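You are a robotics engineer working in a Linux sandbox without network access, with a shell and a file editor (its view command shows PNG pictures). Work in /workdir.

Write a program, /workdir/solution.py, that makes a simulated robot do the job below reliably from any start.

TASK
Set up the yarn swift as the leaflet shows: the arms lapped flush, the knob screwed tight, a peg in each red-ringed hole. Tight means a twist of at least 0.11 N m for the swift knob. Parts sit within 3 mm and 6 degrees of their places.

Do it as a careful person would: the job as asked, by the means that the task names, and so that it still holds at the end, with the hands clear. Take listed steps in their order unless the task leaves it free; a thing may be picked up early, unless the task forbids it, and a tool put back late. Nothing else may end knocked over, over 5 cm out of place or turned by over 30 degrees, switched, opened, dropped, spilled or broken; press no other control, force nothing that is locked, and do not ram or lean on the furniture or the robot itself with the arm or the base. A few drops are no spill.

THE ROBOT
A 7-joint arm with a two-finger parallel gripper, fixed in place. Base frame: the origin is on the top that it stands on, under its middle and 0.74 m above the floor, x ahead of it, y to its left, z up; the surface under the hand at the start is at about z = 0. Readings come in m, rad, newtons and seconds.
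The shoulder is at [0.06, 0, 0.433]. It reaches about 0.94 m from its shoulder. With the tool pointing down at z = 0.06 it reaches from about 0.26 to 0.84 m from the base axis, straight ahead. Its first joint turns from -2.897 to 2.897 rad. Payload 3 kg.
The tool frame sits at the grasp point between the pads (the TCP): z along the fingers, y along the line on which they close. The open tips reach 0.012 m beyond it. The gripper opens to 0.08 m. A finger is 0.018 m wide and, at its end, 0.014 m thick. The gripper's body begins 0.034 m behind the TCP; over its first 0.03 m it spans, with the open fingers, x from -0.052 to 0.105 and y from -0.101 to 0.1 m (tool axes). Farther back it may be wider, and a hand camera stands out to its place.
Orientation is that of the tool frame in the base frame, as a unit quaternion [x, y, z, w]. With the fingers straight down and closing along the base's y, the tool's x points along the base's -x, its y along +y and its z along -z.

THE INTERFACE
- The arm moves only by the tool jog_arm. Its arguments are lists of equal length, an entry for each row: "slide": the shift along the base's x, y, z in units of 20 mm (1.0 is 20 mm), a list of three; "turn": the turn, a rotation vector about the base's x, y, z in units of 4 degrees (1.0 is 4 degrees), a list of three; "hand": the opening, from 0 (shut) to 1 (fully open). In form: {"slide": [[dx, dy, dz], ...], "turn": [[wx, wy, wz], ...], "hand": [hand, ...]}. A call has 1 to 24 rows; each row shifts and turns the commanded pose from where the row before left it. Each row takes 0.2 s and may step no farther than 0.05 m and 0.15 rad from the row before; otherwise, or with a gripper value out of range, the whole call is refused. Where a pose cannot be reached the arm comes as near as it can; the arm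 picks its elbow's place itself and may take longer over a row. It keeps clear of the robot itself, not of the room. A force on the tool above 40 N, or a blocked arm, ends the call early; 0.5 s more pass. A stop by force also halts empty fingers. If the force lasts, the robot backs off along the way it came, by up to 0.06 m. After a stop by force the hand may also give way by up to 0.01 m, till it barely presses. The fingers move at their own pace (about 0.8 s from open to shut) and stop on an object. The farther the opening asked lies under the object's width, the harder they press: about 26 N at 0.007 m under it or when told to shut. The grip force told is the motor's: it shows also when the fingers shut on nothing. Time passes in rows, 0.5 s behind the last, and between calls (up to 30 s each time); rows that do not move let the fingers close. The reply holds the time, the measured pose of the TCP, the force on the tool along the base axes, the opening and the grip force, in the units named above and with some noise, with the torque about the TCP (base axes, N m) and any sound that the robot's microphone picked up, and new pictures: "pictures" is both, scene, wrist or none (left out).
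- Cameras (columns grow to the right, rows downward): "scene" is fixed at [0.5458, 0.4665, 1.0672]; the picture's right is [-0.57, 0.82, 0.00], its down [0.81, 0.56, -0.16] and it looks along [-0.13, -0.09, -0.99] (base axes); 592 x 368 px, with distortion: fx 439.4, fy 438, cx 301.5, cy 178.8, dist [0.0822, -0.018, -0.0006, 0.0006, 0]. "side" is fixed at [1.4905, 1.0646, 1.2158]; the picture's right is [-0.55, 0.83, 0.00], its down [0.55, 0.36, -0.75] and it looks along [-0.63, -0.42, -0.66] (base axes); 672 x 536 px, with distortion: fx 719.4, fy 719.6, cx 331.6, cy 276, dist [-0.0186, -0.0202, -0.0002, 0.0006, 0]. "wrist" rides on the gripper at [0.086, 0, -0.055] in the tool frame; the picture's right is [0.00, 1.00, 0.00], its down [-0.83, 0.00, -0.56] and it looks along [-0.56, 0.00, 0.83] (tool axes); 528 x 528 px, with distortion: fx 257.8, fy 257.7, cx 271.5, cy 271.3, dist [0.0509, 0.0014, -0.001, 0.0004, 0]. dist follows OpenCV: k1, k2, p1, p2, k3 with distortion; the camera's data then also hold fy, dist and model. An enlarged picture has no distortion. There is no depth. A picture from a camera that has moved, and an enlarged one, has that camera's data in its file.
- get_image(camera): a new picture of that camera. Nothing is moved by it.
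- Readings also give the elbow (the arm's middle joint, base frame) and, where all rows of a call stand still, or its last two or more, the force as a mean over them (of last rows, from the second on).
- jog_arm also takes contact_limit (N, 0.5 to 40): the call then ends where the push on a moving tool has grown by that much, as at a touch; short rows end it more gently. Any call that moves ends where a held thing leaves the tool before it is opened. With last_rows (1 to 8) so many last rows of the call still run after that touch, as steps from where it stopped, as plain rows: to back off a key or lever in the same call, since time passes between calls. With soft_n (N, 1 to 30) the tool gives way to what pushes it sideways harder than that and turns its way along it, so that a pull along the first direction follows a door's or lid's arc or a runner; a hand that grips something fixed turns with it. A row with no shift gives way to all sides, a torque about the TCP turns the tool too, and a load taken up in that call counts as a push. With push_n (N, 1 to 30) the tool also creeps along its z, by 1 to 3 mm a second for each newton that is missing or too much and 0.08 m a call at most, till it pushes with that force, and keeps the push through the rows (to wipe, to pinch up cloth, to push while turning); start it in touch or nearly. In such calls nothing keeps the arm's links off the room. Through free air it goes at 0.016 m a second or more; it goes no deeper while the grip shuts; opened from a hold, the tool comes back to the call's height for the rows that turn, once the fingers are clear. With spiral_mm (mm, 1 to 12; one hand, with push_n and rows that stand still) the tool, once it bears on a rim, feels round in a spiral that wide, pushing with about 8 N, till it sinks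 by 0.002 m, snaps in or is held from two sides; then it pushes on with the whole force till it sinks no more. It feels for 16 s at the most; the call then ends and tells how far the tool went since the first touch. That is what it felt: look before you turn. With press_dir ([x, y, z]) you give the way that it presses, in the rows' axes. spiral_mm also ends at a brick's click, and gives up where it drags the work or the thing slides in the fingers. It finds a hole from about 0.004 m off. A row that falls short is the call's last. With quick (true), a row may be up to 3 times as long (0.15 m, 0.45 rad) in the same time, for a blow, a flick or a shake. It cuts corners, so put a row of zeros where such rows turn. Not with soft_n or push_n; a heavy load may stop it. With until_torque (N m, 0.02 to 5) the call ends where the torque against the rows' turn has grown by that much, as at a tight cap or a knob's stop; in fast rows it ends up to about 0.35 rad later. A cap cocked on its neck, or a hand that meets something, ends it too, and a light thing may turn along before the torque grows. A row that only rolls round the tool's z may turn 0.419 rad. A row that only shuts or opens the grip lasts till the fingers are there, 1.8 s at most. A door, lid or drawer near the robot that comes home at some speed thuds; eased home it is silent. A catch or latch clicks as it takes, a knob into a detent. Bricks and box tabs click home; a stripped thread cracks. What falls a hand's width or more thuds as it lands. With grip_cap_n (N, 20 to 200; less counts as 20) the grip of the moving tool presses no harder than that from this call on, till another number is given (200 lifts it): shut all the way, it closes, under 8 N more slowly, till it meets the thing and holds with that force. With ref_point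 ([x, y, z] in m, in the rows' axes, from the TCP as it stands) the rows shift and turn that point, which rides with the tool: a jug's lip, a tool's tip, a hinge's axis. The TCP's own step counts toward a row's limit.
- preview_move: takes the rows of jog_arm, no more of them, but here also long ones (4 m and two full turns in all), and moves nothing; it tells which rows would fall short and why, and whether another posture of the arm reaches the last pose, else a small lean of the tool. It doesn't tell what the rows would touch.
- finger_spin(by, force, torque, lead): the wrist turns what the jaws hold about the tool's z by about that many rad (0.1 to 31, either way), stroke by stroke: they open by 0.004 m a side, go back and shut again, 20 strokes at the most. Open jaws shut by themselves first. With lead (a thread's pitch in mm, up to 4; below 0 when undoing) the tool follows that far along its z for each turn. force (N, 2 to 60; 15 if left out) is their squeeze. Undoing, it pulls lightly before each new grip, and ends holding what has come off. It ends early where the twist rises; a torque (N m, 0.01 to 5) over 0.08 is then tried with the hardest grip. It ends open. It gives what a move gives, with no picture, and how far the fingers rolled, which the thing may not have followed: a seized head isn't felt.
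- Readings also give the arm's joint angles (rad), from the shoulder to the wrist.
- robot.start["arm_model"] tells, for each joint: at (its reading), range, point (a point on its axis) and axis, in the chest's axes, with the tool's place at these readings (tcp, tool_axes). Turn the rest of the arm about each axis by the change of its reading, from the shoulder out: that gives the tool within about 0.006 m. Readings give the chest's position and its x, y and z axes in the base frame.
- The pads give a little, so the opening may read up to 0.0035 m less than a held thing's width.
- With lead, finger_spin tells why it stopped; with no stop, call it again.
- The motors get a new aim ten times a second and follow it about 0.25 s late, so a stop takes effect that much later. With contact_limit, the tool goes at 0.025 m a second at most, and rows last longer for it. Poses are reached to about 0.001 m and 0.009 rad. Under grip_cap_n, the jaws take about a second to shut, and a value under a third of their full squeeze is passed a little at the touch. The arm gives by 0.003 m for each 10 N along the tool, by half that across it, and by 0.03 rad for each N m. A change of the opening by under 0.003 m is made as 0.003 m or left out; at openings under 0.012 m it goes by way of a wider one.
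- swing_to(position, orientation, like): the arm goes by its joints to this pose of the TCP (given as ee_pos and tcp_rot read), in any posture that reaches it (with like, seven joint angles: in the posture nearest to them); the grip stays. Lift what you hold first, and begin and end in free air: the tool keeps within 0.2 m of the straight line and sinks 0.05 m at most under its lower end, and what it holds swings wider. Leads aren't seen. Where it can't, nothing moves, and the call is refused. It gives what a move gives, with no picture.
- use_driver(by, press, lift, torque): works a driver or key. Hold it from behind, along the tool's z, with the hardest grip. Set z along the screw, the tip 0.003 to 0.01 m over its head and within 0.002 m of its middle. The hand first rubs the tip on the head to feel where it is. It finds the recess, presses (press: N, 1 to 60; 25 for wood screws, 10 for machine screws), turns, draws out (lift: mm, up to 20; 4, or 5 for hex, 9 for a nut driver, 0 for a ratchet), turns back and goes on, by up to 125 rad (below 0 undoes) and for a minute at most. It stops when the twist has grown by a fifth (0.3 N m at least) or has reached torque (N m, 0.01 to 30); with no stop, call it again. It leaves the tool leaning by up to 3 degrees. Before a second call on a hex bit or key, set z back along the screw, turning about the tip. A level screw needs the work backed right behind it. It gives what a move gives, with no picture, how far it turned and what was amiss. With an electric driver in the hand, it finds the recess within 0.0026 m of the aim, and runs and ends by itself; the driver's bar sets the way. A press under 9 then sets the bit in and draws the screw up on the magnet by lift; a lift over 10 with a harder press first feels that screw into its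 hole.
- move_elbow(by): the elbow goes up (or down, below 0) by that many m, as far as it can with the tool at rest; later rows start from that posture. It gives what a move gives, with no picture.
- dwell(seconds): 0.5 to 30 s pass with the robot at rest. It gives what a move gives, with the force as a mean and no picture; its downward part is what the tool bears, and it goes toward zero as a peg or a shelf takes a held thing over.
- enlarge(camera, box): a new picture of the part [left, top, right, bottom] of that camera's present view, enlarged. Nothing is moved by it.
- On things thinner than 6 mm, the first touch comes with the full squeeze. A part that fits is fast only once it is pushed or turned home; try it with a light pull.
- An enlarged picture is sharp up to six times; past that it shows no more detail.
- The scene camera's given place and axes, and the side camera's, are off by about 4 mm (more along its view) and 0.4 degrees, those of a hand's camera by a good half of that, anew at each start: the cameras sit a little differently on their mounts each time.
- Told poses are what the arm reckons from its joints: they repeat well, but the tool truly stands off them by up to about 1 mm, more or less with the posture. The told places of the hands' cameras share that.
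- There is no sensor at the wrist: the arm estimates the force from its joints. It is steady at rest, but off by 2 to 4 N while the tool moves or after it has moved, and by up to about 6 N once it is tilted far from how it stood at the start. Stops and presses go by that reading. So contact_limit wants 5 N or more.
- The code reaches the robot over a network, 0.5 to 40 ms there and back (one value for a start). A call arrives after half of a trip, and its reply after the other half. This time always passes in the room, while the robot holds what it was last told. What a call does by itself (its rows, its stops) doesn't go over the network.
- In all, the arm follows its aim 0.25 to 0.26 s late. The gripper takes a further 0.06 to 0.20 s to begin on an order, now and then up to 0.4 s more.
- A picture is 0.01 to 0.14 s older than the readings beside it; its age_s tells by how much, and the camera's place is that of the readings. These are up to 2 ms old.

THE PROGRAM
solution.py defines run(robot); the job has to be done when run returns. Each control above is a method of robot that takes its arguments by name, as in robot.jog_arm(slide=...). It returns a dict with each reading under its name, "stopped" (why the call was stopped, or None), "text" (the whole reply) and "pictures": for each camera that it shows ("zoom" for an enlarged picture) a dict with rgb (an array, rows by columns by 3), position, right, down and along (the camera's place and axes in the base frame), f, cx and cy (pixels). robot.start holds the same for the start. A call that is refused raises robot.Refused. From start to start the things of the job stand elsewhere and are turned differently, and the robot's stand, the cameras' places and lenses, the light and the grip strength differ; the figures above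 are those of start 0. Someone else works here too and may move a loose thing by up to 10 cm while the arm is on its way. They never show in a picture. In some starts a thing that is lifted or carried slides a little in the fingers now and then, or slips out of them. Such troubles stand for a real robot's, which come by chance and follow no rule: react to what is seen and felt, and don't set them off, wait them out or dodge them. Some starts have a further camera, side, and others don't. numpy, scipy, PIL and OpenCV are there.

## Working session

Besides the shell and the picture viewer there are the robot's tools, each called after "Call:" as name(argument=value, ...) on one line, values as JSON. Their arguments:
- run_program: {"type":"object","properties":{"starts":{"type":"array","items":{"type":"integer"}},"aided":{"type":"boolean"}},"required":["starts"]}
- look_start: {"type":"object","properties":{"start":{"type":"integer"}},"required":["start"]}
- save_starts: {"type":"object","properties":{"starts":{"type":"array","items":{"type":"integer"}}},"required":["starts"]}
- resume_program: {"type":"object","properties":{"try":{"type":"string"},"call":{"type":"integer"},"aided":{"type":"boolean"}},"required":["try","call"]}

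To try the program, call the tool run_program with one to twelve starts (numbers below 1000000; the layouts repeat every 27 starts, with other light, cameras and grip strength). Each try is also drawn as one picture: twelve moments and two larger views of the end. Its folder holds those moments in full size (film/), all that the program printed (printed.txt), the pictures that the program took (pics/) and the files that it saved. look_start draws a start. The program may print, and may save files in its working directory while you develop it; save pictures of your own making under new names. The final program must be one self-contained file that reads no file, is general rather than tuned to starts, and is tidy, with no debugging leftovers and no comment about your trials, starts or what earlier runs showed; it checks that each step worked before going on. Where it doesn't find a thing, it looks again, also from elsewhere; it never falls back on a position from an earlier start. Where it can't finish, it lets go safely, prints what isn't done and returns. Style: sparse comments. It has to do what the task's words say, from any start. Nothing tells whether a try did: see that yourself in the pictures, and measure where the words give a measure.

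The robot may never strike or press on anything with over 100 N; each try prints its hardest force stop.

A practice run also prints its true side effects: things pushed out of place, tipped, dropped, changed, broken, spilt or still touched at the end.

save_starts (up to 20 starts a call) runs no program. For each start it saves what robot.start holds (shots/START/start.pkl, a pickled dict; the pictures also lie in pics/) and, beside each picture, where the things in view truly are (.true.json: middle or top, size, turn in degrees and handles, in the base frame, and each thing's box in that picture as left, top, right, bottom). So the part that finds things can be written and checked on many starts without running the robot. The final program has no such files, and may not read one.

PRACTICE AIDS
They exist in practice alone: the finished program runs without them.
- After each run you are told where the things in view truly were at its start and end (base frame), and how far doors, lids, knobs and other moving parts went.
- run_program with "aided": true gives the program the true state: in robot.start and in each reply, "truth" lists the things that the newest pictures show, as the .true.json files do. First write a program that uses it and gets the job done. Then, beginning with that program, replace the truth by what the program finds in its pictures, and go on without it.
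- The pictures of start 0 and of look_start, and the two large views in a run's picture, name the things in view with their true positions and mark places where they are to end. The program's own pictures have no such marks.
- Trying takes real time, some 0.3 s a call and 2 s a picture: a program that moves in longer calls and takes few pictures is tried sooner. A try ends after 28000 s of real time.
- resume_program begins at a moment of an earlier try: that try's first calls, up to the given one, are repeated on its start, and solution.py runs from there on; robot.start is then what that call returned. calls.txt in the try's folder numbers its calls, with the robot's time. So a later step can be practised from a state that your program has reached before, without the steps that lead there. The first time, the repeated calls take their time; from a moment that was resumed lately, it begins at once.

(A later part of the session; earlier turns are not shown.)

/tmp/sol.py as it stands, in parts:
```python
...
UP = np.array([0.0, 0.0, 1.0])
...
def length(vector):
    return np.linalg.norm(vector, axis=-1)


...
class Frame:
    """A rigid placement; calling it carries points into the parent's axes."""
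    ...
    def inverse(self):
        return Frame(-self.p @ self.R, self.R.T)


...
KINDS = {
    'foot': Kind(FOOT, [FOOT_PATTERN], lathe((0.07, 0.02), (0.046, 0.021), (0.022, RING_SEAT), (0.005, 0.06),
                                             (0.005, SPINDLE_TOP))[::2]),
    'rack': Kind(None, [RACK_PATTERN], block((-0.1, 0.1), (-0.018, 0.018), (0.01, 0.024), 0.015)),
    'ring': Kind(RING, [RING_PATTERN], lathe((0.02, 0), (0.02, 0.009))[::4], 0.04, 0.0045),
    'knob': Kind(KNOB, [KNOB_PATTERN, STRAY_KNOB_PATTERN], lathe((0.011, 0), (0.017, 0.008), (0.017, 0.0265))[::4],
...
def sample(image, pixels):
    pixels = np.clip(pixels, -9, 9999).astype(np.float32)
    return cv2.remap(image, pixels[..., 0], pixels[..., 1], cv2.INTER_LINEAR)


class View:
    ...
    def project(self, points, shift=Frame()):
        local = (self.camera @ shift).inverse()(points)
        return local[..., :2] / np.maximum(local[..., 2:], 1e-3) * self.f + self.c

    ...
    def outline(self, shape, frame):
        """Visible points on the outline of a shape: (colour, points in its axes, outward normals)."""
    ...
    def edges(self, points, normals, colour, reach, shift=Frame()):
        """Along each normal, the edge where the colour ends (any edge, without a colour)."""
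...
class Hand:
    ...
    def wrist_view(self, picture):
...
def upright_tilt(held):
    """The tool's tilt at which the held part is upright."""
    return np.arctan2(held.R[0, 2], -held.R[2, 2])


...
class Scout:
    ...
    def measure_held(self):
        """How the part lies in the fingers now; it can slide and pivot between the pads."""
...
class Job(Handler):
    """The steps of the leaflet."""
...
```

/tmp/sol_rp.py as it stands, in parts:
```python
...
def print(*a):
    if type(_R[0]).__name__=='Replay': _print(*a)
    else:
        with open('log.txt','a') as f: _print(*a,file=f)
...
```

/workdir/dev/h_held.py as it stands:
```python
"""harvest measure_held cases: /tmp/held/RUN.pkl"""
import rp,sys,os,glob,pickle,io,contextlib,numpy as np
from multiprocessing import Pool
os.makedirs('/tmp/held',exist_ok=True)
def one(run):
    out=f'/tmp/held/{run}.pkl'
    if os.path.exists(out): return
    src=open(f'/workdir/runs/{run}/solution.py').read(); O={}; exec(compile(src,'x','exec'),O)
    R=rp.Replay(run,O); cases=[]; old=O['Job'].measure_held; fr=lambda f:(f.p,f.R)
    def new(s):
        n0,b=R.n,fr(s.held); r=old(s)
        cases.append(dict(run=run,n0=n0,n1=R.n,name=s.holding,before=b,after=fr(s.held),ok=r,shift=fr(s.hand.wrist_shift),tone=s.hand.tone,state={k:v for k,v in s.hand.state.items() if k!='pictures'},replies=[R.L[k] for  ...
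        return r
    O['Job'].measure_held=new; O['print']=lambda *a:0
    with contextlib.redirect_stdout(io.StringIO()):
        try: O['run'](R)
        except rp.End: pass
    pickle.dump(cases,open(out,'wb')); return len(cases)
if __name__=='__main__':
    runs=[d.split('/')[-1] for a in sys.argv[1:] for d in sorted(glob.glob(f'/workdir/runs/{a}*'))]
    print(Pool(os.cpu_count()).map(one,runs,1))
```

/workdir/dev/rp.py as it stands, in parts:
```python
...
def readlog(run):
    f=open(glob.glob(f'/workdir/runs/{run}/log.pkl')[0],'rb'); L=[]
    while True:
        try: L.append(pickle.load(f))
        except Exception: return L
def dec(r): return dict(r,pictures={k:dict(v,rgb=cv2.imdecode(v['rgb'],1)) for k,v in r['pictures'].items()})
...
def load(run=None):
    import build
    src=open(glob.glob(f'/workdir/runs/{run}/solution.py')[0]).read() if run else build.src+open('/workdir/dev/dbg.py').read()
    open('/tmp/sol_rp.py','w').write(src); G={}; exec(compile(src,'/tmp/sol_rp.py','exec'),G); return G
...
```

```bash
cd /workdir/dev; (OMP_NUM_THREADS=1 OPENBLAS_NUM_THREADS=1 nohup python3 h_held.py 023 022 > /tmp/hh.txt 2>&1 &) ; cat > t_held.py <<'E'
import rp,sys,glob,pickle,numpy as np,build,os
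from multiprocessing import Pool
G=build.load(); globals().update(G)
np.set_printoptions(precision=1,suppress=True,linewidth=190)
class Rb:
    def __init__(s,c): s.start=rp.dec(c['start']); s.L=[x for x in c['replies'] if x[0]!='dwell']
    def __getattr__(s,n): return lambda **k: rp.dec(s.L.pop(0)[2])
def job(c):
    j=Job(Rb(c)); h=j.hand; h.state,h.tone,h.wrist_shift=c['state'],c['tone'],Frame(*c['shift']); j.holding,j.held=c['name'],Frame(*c['before']); return j
def truth(c):
    tool=Frame(c['state']['ee_pos'],Rotation.from_quat(c['state']['tcp_rot']).as_matrix()); key=c['name'].split()[0 if 'peg' in c['name'] else -1]
    T=[t for t in c['replies'][-1][2].get('truth') or [] if key in t['name'] and 'lantern' not in t['name'] and 'rack' not in t['name']]
    if T:
        t=min(T,key=lambda t:length(np.array(t['centre'])-tool.p)); return tool.inverse()(t['centre']),min(t['tilt'],180-t['tilt'])
    return np.full(3,np.nan),np.nan
def one(f):
    out=[]
    for c in pickle.load(open(f,'rb')):
        if not any(k in c['name'] for k in sys.argv[1].split(',')): continue
        j=job(c); ok=j.measure_held(); k=KINDS[c['name']]; ctr=UP*{'knob':.0137,'ring':.0045}.get(c['name'],.009 if 'arm' in c['name'] else .0485)
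        t,tilt=truth(c); b,a=Frame(*c['before']),Frame(*c['after']); tool=Rotation.from_quat(c['state']['tcp_rot']).as_matrix()
        out.append((c['run'],c['n1'],c['name'],ok,(t-b(ctr))*1e3,tilt,(a(ctr)-t)*1e3,(j.held(ctr)-t)*1e3,np.degrees(np.arccos((tool@j.held.R)[2,2])),np.degrees(upright_tilt(j.held)-upright_tilt(b))))
    return out
if __name__=='__main__':
    R=sum(Pool(2).map(one,sorted(glob.glob('/tmp/held/*.pkl')),1),[])
    for r in R:
        if not r[3] or length(r[4])>2.2 or length(r[7])>1.6 or abs(r[5]-r[8])>3: print(*r[:4],'slid',r[4],f'{r[9]:.0f}','tilt',r[5],f'{r[8]:.0f}','old err',r[6],'new',r[7])
    print(len(R),'rms old',np.sqrt(np.nanmean([r[6]**2 for r in R],0))*10,'new',np.sqrt(np.nanmean([r[7]**2 for r in R],0))*10)
E
time OMP_NUM_THREADS=1 python3 t_held.py knob,ring,peg,arm
```

```text
023_start1 144 upper arm True slid [-7.1 -0.4 18.9] 32 tilt 32 31 old err [-0.7  0.2 -0.2] new [-0.7  0.2 -0.2]
023_start1 284 peg 2 True slid [-0.1 -0.4  9. ] 1 tilt 1 1 old err [-0.7  0.  -0.2] new [-0.7  0.  -0.2]
028_start11 319 knob True slid [ 1.3 -0.1  0.7] -0 tilt 0 0 old err [-1.4  0.1 -0.9] new [-1.4  0.1 -0.9]
028_start11 465 peg 4 True slid [1.  0.4 0.8] 0 tilt 0 0 old err [-1.6 -0.4 -0.6] new [-1.6 -0.4 -0.6]
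028_start15 339 peg 2 True slid [-3.7  0.   8.1] 10 tilt 11 10 old err [-1.4 -0.2 -1.3] new [-1.4 -0.2 -1.3]
028_start21 112 ring True slid [0.3 0.2 2.2] -1 tilt 0 0 old err [0.3 0.  0.1] new [0.3 0.  0.1]
028_start21 244 upper arm True slid [ 1.3 -0.7 -0.8] 0 tilt 0 0 old err [-1.4  1.1  0.2] new [-1.4  1.1  0.2]
028_start34 110 lower arm True slid [-1.2  0.   3.2] 3 tilt 3 3 old err [0.6 0.1 0. ] new [0.6 0.1 0. ]
028_start34 120 lower arm True slid [ 0.  -0.5  2.9] 2 tilt 2 2 old err [-0.4  0.4  0. ] new [-0.4  0.4  0. ]
028_start38 152 upper arm True slid [-1.3  0.8  6.3] 11 tilt 11 11 old err [-0.4 -0.7 -0. ] new [-0.4 -0.7 -0. ]
028_start38 192 knob True slid [0.8 0.4 0.6] -1 tilt 1 1 old err [-8.5 -0.2  6.8] new [-8.5 -0.2  6.8]
028_start48 172 upper arm True slid [-0.3  0.2  2.7] 2 tilt 2 2 old err [ 0.  -0.2  0.8] new [ 0.  -0.2  0.8]
028_start48 347 peg 4 True slid [-3.3  0.2  9.2] -11 tilt 9 11 old err [-0.5 -0.1 -2.9] new [-0.5 -0.1 -2.9]
028_start48 352 peg 4 True slid [ 0.5 -0.   2.6] 1 tilt 2 1 old err [-0.4 -0.  -1.8] new [-0.4 -0.  -1.8]
110 rms old [10.6  4.4  8.6] new [10.6  4.4  8.6]/workdir/dev/t_held.py:22: RuntimeWarning: invalid value encountered in arccos
  out.append((c['run'],c['n1'],c['name'],ok,(t-b(ctr))*1e3,tilt,(a(ctr)-t)*1e3,(j.held(ctr)-t)*1e3,np.degrees(np.arccos((tool@j.held.R)[2,2])),np.degrees(upright_tilt(j.held)-upright_tilt(b))))

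real	0m30.341s
user	0m28.336s
sys	0m1.131s
```

```bash
cd /workdir/dev; cat > q.py <<'E'
import sys; sys.argv=['','']
from t_held import *
np.set_printoptions(precision=2)
for f in sorted(glob.glob('/tmp/held/*.pkl')):
    out={}
    for c in pickle.load(open(f,'rb')):
        j=job(c)
        for n,kw,r in c['replies']:
            for k,p in rp.dec(r)['pictures'].items():
                v=j.hand.wrist_view(p); fr=j.hand.tool@Frame(*c['after'])
                for col,P,N in v.outline(KINDS[c['name']].shape,fr):
                    q,ok=v.edges(fr(P),N,col,.001); ok&=length(q-v.project(fr(P)))<1.5
                    if ok.sum()<3: continue
                    q,N=q[ok],N[ok]; d=lambda s:length(sample(v.rgb,(q+s*N)[None])[0]-sample(v.rgb,(q-s*N)[None])[0])
                    out.setdefault((c['name'].split()[0 if 'peg' in c['name'] else -1],k),[]).extend(d(1)/np.maximum(d(4),1))
    print(f[10:-4],' '.join(f'{k[0]}{k[1][0]}{np.percentile(x,[5,50])}' for k,x in out.items()))
E
OMP_NUM_THREADS=1 python3 q.py
```

```text
023_start1 ringz[0.67 1.03] armz[0.67 1.06] armw[0.59 0.89] knobz[0.62 0.87] pegz[0.58 0.89]
028_start0 ringz[0.6  1.05] armz[0.69 1.05] armw[0.57 0.91] knobz[0.77 1.12] pegz[0.6  0.94]
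028_start1 ringz[0.65 1.02] armz[0.75 1.03] armw[0.6  0.87]
028_start11 ringz[0.73 0.9 ] armz[0.55 0.91] armw[0.53 0.8 ] knobz[0.63 0.83] pegz[0.56 0.81]
028_start12 ringz[0.65 1.02] armz[0.68 1.02] armw[0.56 0.82] knobz[0.7  0.92] pegz[0.59 0.88]
028_start15 ringz[0.56 0.83] armz[0.61 0.89] armw[0.5  0.77] knobz[0.57 0.81] pegz[0.54 0.78]
028_start16 ringz[0.52 0.69] armz[0.58 0.77] armw[0.45 0.67] knobz[0.65 0.71] pegz[0.46 0.62]
028_start17 
028_start21 ringz[0.53 0.71] armz[0.48 0.79] armw[0.46 0.68] knobz[0.56 0.68] pegz[0.43 0.6 ]
028_start30 ringz[0.54 0.88] armz[0.64 0.91] armw[0.55 0.81]
028_start34 ringz[0.59 0.95] armz[0.59 0.99] armw[0.53 0.83] knobz[0.8  0.91] pegz[0.57 0.84]
028_start38 ringz[0.64 1.09] armz[0.67 1.11] armw[0.6 0.9] knobz[0.25 1.15]
028_start48 ringz[0.62 0.95] armz[0.73 1.06] armw[0.58 0.87] knobz[0.63 0.82] pegz[0.58 0.81]
```

```bash
cd /workdir/runs; grep -h "finger_spin" 02[238]_*/log.txt | awk '{$1="";$2="";print}' | cut -c1-170 | sed 's/F \[[^]]*\]//' | head -24; cd ../dev; cat > q.py <<'E'
import rp,glob,re
for d in sorted(glob.glob('/workdir/runs/02[238]_*')):
    r=[l.split()[-1] for l in open(d+'/log.txt') if 'finger_spin' in l]
    if r: print(d[-11:],round(sum(map(float,r)),1),len(r),end=' | ')
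L=rp.readlog('028_start0')
for n,kw,r in L:
    if n=='finger_spin': print('\n',r['text'][-420:],[k for k in r])
E
python3 q.py
```

```text
  finger_spin [0.3839, 0.2904, 0.091]  op 0.0505 None [] 20.595
  finger_spin [0.3838, 0.2904, 0.0878]  op 0.0505 None [] 15.708
  finger_spin [0.3835, 0.2899, 0.0874]  op 0.0508 the twist at the wrist rose to the torque asked for [] 1.117
  finger_spin [0.4385, -0.3939, 0.0926]  op 0.0507 None [] 19.897
  finger_spin [0.4384, -0.3941, 0.0897]  op 0.0505 None [] 15.708
  finger_spin [0.4378, -0.3948, 0.0888]  op 0.0505 the twist at the wrist rose to the torque asked for [] 2.129
  finger_spin [0.2678, 0.3636, 0.0914]  op 0.0506 None [] 20.071
  finger_spin [0.2671, 0.3641, 0.0886]  op 0.0506 None [] 15.708
  finger_spin [0.2674, 0.3634, 0.0876]  op 0.0506 the twist at the wrist rose to the torque asked for [] 1.937
  finger_spin [0.4428, 0.3844, 0.0947]  op 0.0515 None [] 17.628
  finger_spin [0.4435, 0.3835, 0.0936]  op 0.0515 None [] 15.708
  finger_spin [0.4434, 0.3833, 0.0931]  op 0.0517 the twist at the wrist rose to the torque asked for [] 4.363
  finger_spin [0.7042, -0.0959, 0.0946]  op 0.0507 None [] 16.406
  finger_spin [0.7044, -0.0956, 0.0924]  op 0.0507 None [] 15.708
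  finger_spin [0.7042, -0.0963, 0.0917]  op 0.0504 the twist at the wrist rose to the torque asked for [] 5.445
  finger_spin [0.4876, 0.2264, 0.0914]  op 0.0508 None [] 21.118
  finger_spin [0.4879, 0.2268, 0.0888]  op 0.0508 None [] 15.882
  finger_spin [0.4882, 0.2267, 0.0885]  op 0.0508 the twist at the wrist rose to the torque asked for [] 0.367
  finger_spin [0.4843, 0.0239, 0.0915]  op 0.0508 None [] 19.722
  finger_spin [0.4844, 0.0237, 0.0871]  op 0.0508 None [] 15.708
  finger_spin [0.4839, 0.0233, 0.0866]  op 0.05 the twist at the wrist rose to the torque asked for [] 2.356
  finger_spin [0.3596, 0.3575, 0.0918]  op 0.051 None [] 19.548
  finger_spin [0.3596, 0.3576, 0.0896]  op 0.0507 None [] 15.708
  finger_spin [0.3594, 0.3571, 0.0897]  op 0.0501 the twist at the wrist rose to the torque asked for [] 2.356
022_start10 37.4 3 | 022_start13 37.7 3 | 022_start14 37.7 3 | 022_start18 37.7 3 | 022_start19 37.6 3 | 022_start20 37.4 3 | /022_start3 37.8 3 | /022_start4 37.6 3 | /022_start8 37.3 3 | /022_start9 37.4 3 | /023_start1 37.5 3 | 023_start22 37.4 3 | 023_start23 38.0 3 | 023_start24 37.4 3 | 023_start25 37.8 3 | 023_start26 37.7 3 | 023_start34 37.8 3 | /023_start5 37.4 3 | /023_start8 37.6 3 | /023_start9 37.4 3 | /028_start0 37.2 3 | 028_start11 37.7 3 | 028_start12 37.9 3 | 028_start15 37.4 3 | 028_start16 37.5 3 | 028_start21 37.8 3 | 028_start34 37.8 3 | 028_start38 0.0 4 | 028_start48 37.8 3 | 
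 0.2717, 0.4193, 0.0901]
tcp_rot: [0.616, 0.787, 0.0, -0.009]
wrist_force: [1.4, 0.5, -0.6]
mean force: [1.47, 0.58, -0.71]
torque: [-0.05, 0.31, -0.03]
opening: 0.0512
finger_force: 0.0
joint angles: [1.494, 0.581, -0.278, 2.377, 0.719, 0.257, 1.888]
elbow: [0.101, 0.2371, 0.6542]
chest position: [0.0001, 0.0001, 0.4331]
chest axes: [[1.0, 0.0, 0.0], [0.0, 1.0, 0.0], [0.0, 0.0, 1.0]]
fingers rolled: 21.118
strokes: 7 ['stopped', 'text', 't', 'ee_pos', 'tcp_rot', 'wrist_force', 'mean force', 'torque', 'opening', 'finger_force', 'joint angles', 'elbow', 'chest position', 'chest axes', 'fingers rolled', 'strokes', 'truth', 'pictures']

 2706, 0.4201, 0.0867]
tcp_rot: [0.688, 0.725, 0.003, -0.003]
wrist_force: [1.2, -0.2, -1.5]
mean force: [1.12, -0.3, -1.29]
torque: [-0.06, 0.17, -0.17]
opening: 0.0517
finger_force: 0.0
joint angles: [1.503, 0.593, -0.276, 2.377, 0.716, 0.239, 2.091]
elbow: [0.0991, 0.24, 0.6509]
chest position: [0.0001, 0.0001, 0.4331]
chest axes: [[1.0, 0.0, 0.0], [0.0, 1.0, 0.0], [0.0, 0.0, 1.0]]
fingers rolled: 15.882
strokes: 6 ['stopped', 'text', 't', 'ee_pos', 'tcp_rot', 'wrist_force', 'mean force', 'torque', 'opening', 'finger_force', 'joint angles', 'elbow', 'chest position', 'chest axes', 'fingers rolled', 'strokes', 'truth', 'pictures']

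 ]
wrist_force: [-0.9, -1.4, -0.3]
mean force: [-0.96, -1.3, -0.13]
torque: [0.06, 0.07, 0.0]
opening: 0.0505
finger_force: 0.1
joint angles: [0.974, 0.559, 0.082, 2.417, -0.258, 0.168, 0.188]
elbow: [0.188, 0.1999, 0.658]
chest position: [0.0001, 0.0001, 0.4331]
chest axes: [[1.0, 0.0, 0.0], [0.0, 1.0, 0.0], [0.0, 0.0, 1.0]]
fingers rolled: 0.209
strokes: 2
stopped: the twist at the wrist rose to the torque asked for ['stopped', 'text', 't', 'ee_pos', 'tcp_rot', 'wrist_force', 'mean force', 'torque', 'opening', 'finger_force', 'joint angles', 'elbow', 'chest position', 'chest axes', 'fingers rolled', 'strokes', 'truth', 'pictures']
```

```bash
cd /workdir/runs; for r in 022_start13 022_start18 022_start19 022_start4 023_start25 023_start5 028_start15 028_start16; do echo $r $(grep -c "passed its limit" $r/log.txt); grep -B5 -A5 "> drag" $r/log.txt | cut -c1-190 | grep -v "spin_cross\|inspect" | head -12; done 2>&1 | head -90
```

```text
022_start13 0
   locate['upper arm'] #119 -> True [ 272.5 -797.3    0. ] y4.2 t[0. 0.] truth [0.273, -0.797, 0.009] y-176.0 t180 q[0.8, 0.81, 0.5] pose [ 0.2625 -0.7722  0.1701 -1.5708 -0.0014] q3 -0.038
  > turn_cross['upper arm'] #119 t172.7
   plan upper arm 1005.3 [ 0.3055 -0.7949  0.0143  0.0731  0.    ] cpu 0.0
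  plan upper arm 1005.3 [ 0.3055 -0.7949  0.0143  0.0731  0.    ] cpu 0.0
  > drag['upper arm'] #119 t172.7
   locate['upper arm'] #129 -> True [ 272.4 -797.4    0. ] y4.1 t[0. 0.] truth [0.273, -0.797, 0.009] y-176.0 t180 q[0.86, 0.84, 0.84] pose [ 0.2735 -0.8005  0.1224  1.7449  0.397 ] q3 -0.01
   locate['upper arm'] #133 -> True [ 272.7 -797.     0. ] y4.0 t[0. 0.] truth [0.273, -0.797, 0.009] y-176.0 t180 q[0.72, 0.73, 0.42] pose [ 0.2731 -0.8007  0.0626  1.7449  0.397 ] q3 -0.00
   #137 t204.9 jog_arm [0.2731, -0.8002, 0.0333] F [0.7, 1.1, 1.4] op 0.0 stopped in row 10: the force on the tool changed by as much as was asked; the commanded po []  
   > find['upper arm'] #139 t211.6
    identify['upper arm'] #153 -> True [ 271.9 -731.1    0. ] y177.5 t[0. 0.] up [0. 0. 1.] truth [0.272, -0.731, 0.009] y178.0 t180 q0.84
022_start18 0
   locate['upper arm'] #156 -> True [814.9 262.7   0. ] y93.8 t[0. 0.] truth [0.815, 0.263, 0.009] y-86.0 t180 q[0.89, 0.89, 0.88] pose [ 0.8145  0.2603  0.1709  1.0472 -0.0045] q3 0.035
  > turn_cross['upper arm'] #156 t212.2
   plan upper arm 1004.7 [ 0.8171  0.2298  0.0143 -1.505   0.    ] cpu 0.0
  plan upper arm 1004.7 [ 0.8171  0.2298  0.0143 -1.505   0.    ] cpu 0.0
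  > drag['upper arm'] #156 t212.2
   locate['upper arm'] #163 -> True [814.7 262.1   0. ] y93.7 t[0. 0.] truth [0.815, 0.263, 0.009] y-86.0 t180 q[0.72, 0.64, 0.63] pose [ 0.821   0.2645  0.121   0.3475 -0.1934] q3 0.003
   locate['upper arm'] #167 -> False [814.7 262.1   0. ] y93.7 t[0. 0.] truth [0.815, 0.263, 0.009] y-86.0 t180 q[0.66, 0.59, 0.59, 0.23, 0.26] pose [ 0.8209  0.2642  0.0612  0.348  -0.2023]
   > look_again['upper arm'] #168 t243.2
    > find['upper arm'] #168 t243.2
     identify['upper arm'] #181 -> True [815.4 262.4   0. ] y93.8 t[0. 0.] up [0. 0. 1.] truth [0.815, 0.263, 0.009] y-86.0 t180 q0.82
--
   locate['upper arm'] #185 -> True [815.  262.5   0. ] y93.8 t[0. 0.] truth [0.815, 0.263, 0.009] y-86.0 t180 q[0.76, 0.75, 0.75] pose [0.8127 0.2616 0.1696 2.6177 0.    ] q3 0.047
022_start19 0
   locate['upper arm'] #129 -> True [ 822.6 -325.7    0. ] y45.6 t[0. 0.] truth [0.822, -0.325, 0.009] y-135.0 t180 q[0.9, 0.9, 0.89] pose [ 0.7927 -0.3171  0.1699  0.5239  0.0005] q3 -0.007
  > turn_cross['upper arm'] #129 t173.0
   plan upper arm 1009.4 [ 0.7974 -0.3515  0.0162 -2.3454  0.4   ] cpu 0.0
  plan upper arm 1009.4 [ 0.7974 -0.3515  0.0162 -2.3454  0.4   ] cpu 0.0
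  > drag['upper arm'] #129 t173.0
   locate['upper arm'] #137 -> True [ 822.  -326.6    0. ] y45.4 t[0. 0.] truth [0.822, -0.325, 0.009] y-135.0 t180 q[0.85, 0.92, 0.91] pose [ 0.8258 -0.3274  0.123   2.7927  0.3928] q3 0.00
   locate['upper arm'] #141 -> True [ 822.5 -326.4    0. ] y45.4 t[0. 0.] truth [0.822, -0.325, 0.009] y-135.0 t180 q[0.74, 0.77, 0.65] pose [ 0.8257 -0.328   0.0625  2.7873  0.4004] q3 0.01
   #145 t206.9 jog_arm [0.8257, -0.3276, 0.0336] F [-0.5, -0.4, 0.8] op 0.0 stopped in row 9: the force on the tool changed by as much as was asked; the commanded pos []  
   > find['upper arm'] #147 t213.1
    identify['upper arm'] #161 -> True [ 753.5 -326.7    0. ] y44.9 t[0. 0.] up [0. 0. 1.] truth [0.754, -0.325, 0.009] y-135.0 t180 q0.91
022_start4 0
   locate['upper arm'] #127 -> True [817.9 331.6   0. ] y97.3 t[0. 0.] truth [0.818, 0.332, 0.009] y-83.0 t180 q[0.93, 0.83, 0.83] pose [0.7924 0.3187 0.1696 0.5283 0.0035] q3 -0.016
  > turn_cross['upper arm'] #127 t178.4
   plan upper arm 1004.3 [0.8137 0.3643 0.0143 1.6975 0.    ] cpu 0.0
  plan upper arm 1004.3 [0.8137 0.3643 0.0143 1.6975 0.    ] cpu 0.0
  > drag['upper arm'] #127 t178.4
   locate['upper arm'] #136 -> True [818.3 330.9   0. ] y97.2 t[0. 0.] truth [0.818, 0.332, 0.009] y-83.0 t180 q[0.99, 0.91, 0.51] pose [0.8215 0.3329 0.1237 3.4883 0.3987] q3 0.031
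   locate['upper arm'] #140 -> True [818.7 331.2   0. ] y97.2 t[0. 0.] truth [0.818, 0.332, 0.009] y-83.0 t180 q[0.91, 0.85, 0.49] pose [0.822  0.3322 0.0625 3.4935 0.402 ] q3 0.038
   #144 t210.2 jog_arm [0.8216, 0.3322, 0.0321] F [1.5, -0.9, 2.5] op 0.0 stopped in row 10: the force on the tool changed by as much as was asked; the commanded po []  
   > find['upper arm'] #147 t219.1
    identify['upper arm'] #161 -> True [750.4 290.2   0. ] y103.3 t[0. 0.] up [0. 0. 1.] truth [0.818, 0.332, 0.009] y-83.0 t180 q0.98
023_start25 0
   locate['upper arm'] #129 -> True [ 768.9 -374.     0. ] y53.5 t[0. 0.] truth [0.769, -0.375, 0.009] y-127.0 t180 q[0.91, 0.85, 0.85] pose [ 0.7653 -0.3733  0.1699 -0.002  -0.006 ] q3 0.00
  > turn_cross['upper arm'] #129 t185.7
   plan upper arm 1004.2 [ 0.7886 -0.3475  0.0143  0.9329  0.    ] cpu 0.0
  plan upper arm 1004.2 [ 0.7886 -0.3475  0.0143  0.9329  0.    ] cpu 0.0
  > drag['upper arm'] #129 t185.7
   #133 t204.7 jog_arm [0.7751, -0.3769, 0.0316] F [-0.7, -1.0, 1.6] op 0.0 stopped in row 6: the force on the tool changed by as much as was asked; the commanded pos []  
    locate['upper arm'] #139 -> True [ 720.  -374.7    0. ] y52.6 t[0. 0.] truth [0.72, -0.376, 0.01] y-127.0 t174 q[0.31, 0.83, 0.83] pose [ 0.6993 -0.3733  0.1698 -0.5239 -0.0005] q3 -0.09
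  plan upper arm 1.8 [ 0.74   -0.3485  0.0143  0.9185  0.    ] cpu 0.9
  locate['upper arm'] #148 -> True [ 720.1 -375.3    0. ] y52.7 t[0. 0.] truth [0.72, -0.376, 0.01] y-127.0 t174 q[0.99, 0.97, 0.97] pose [ 0.7402 -0.3491  0.1049  0.9201  0.0027] q3 0.01
023_start5 0
  plan lower arm 1000.6 [ 0.5047  0.4814  0.0203 -0.1332  0.    ] cpu 0.1
   locate['lower arm'] #117 -> True [470.7 476.8  15. ] y172.4 t[ 7.6 56.8] q[0.85] pose [ 0.4715  0.4857  0.1695  1.0472 -0.0072] q3 0.012
  > turn_cross['lower arm'] #117 t181.5
  plan lower arm 1000.6 [ 0.5046  0.4813  0.0203 -0.1334  0.    ] cpu 0.1
  > drag['lower arm'] #117 t181.5
   #124 t204.7 jog_arm [0.4718, 0.4857, 0.042] F [1.8, -0.3, 0.2] op 0.0 stopped in row 6: the force on the tool changed by as much as was asked; the commanded pos []  
    locate['lower arm'] #129 -> False [470.7 441.8  15. ] y172.4 t[ 7.6 56.8] q[0.34] pose [0.4713 0.45   0.1701 2.0926 0.0005] q3 0.077
    > look_again['lower arm'] #129 t213.2
     > find['lower arm'] #129 t213.2
028_start15 0
   locate['upper arm'] #143 -> True [802.6 276.8   0. ] y102.6 t[0. 0.] truth [0.803, 0.275, 0.009] y-77.0 t180 q[0.96, 0.91, 0.91] pose [0.8038 0.2734 0.1696 1.049  0.0003] q3 0.021
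   plan upper arm 1004.5 [0.7954 0.309  0.0143 1.7906 0.    ] cpu 0.0
  plan upper arm 1004.5 [0.7954 0.309  0.0143 1.7906 0.    ] cpu 0.0
  > drag['upper arm'] #143 t200.5
   #151 t229.3 jog_arm [0.8086, 0.2793, 0.0319] F [-1.1, 0.4, 2.8] op 0.0 stopped in row 6: the force on the tool changed by as much as was asked; the commanded pos []  
    locate['upper arm'] #157 -> True [774.2 291.6   0. ] y99.2 t[0. 0.] truth [0.775, 0.291, 0.009] y-81.0 t180 q[0.96, 0.86, 0.86] pose [0.772  0.2945 0.1701 3.6616 0.0019] q3 0.129
  plan upper arm 2.5 [ 0.7794  0.259   0.0143 -1.4102  0.    ] cpu 0.9
  locate['upper arm'] #169 -> True [774.  291.6   0. ] y99.2 t[0. 0.] truth [0.775, 0.291, 0.009] y-81.0 t180 q[0.96, 0.98, 0.98] pose [ 0.7786  0.2589  0.1049 -1.4066  0.0054] q3 -0.014
028_start16 0
   locate['upper arm'] #173 -> True [ 773.5 -385.9    0. ] y50.7 t[0. 0.] truth [0.774, -0.386, 0.009] y-129.0 t180 q[0.91, 0.81, 0.81] pose [ 0.7602 -0.3831  0.1705 -0.002  -0.004 ] q3 -0.0
   plan upper arm 1004.3 [ 0.7944 -0.3603  0.0143  0.8857  0.    ] cpu 0.0
  plan upper arm 1004.3 [ 0.7944 -0.3603  0.0143  0.8857  0.    ] cpu 0.0
  > drag['upper arm'] #173 t229.5
   #181 t262.1 jog_arm [0.7777, -0.3892, 0.0327] F [-1.3, 0.8, 1.2] op 0.0 stopped in row 6: the force on the tool changed by as much as was asked; the commanded pos []  
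    locate['upper arm'] #188 -> True [ 774.7 -281.     0. ] y47.6 t[0. 0.] truth [0.775, -0.28, 0.009] y-132.0 t180 q[0.78, 0.76, 0.76] pose [ 0.7735 -0.2757  0.17    2.6133  0.0028] q3 0.09
  plan upper arm 3.0 [ 0.7524 -0.3054  0.0143 -2.31    0.    ] cpu 0.9
  locate['upper arm'] #201 -> True [ 774.8 -280.9    0. ] y47.7 t[0. 0.] truth [0.775, -0.28, 0.009] y-132.0 t180 q[0.95, 0.99, 0.99] pose [ 0.7519 -0.3056  0.1047 -2.3145 -0.0008] q3 -0.024
```

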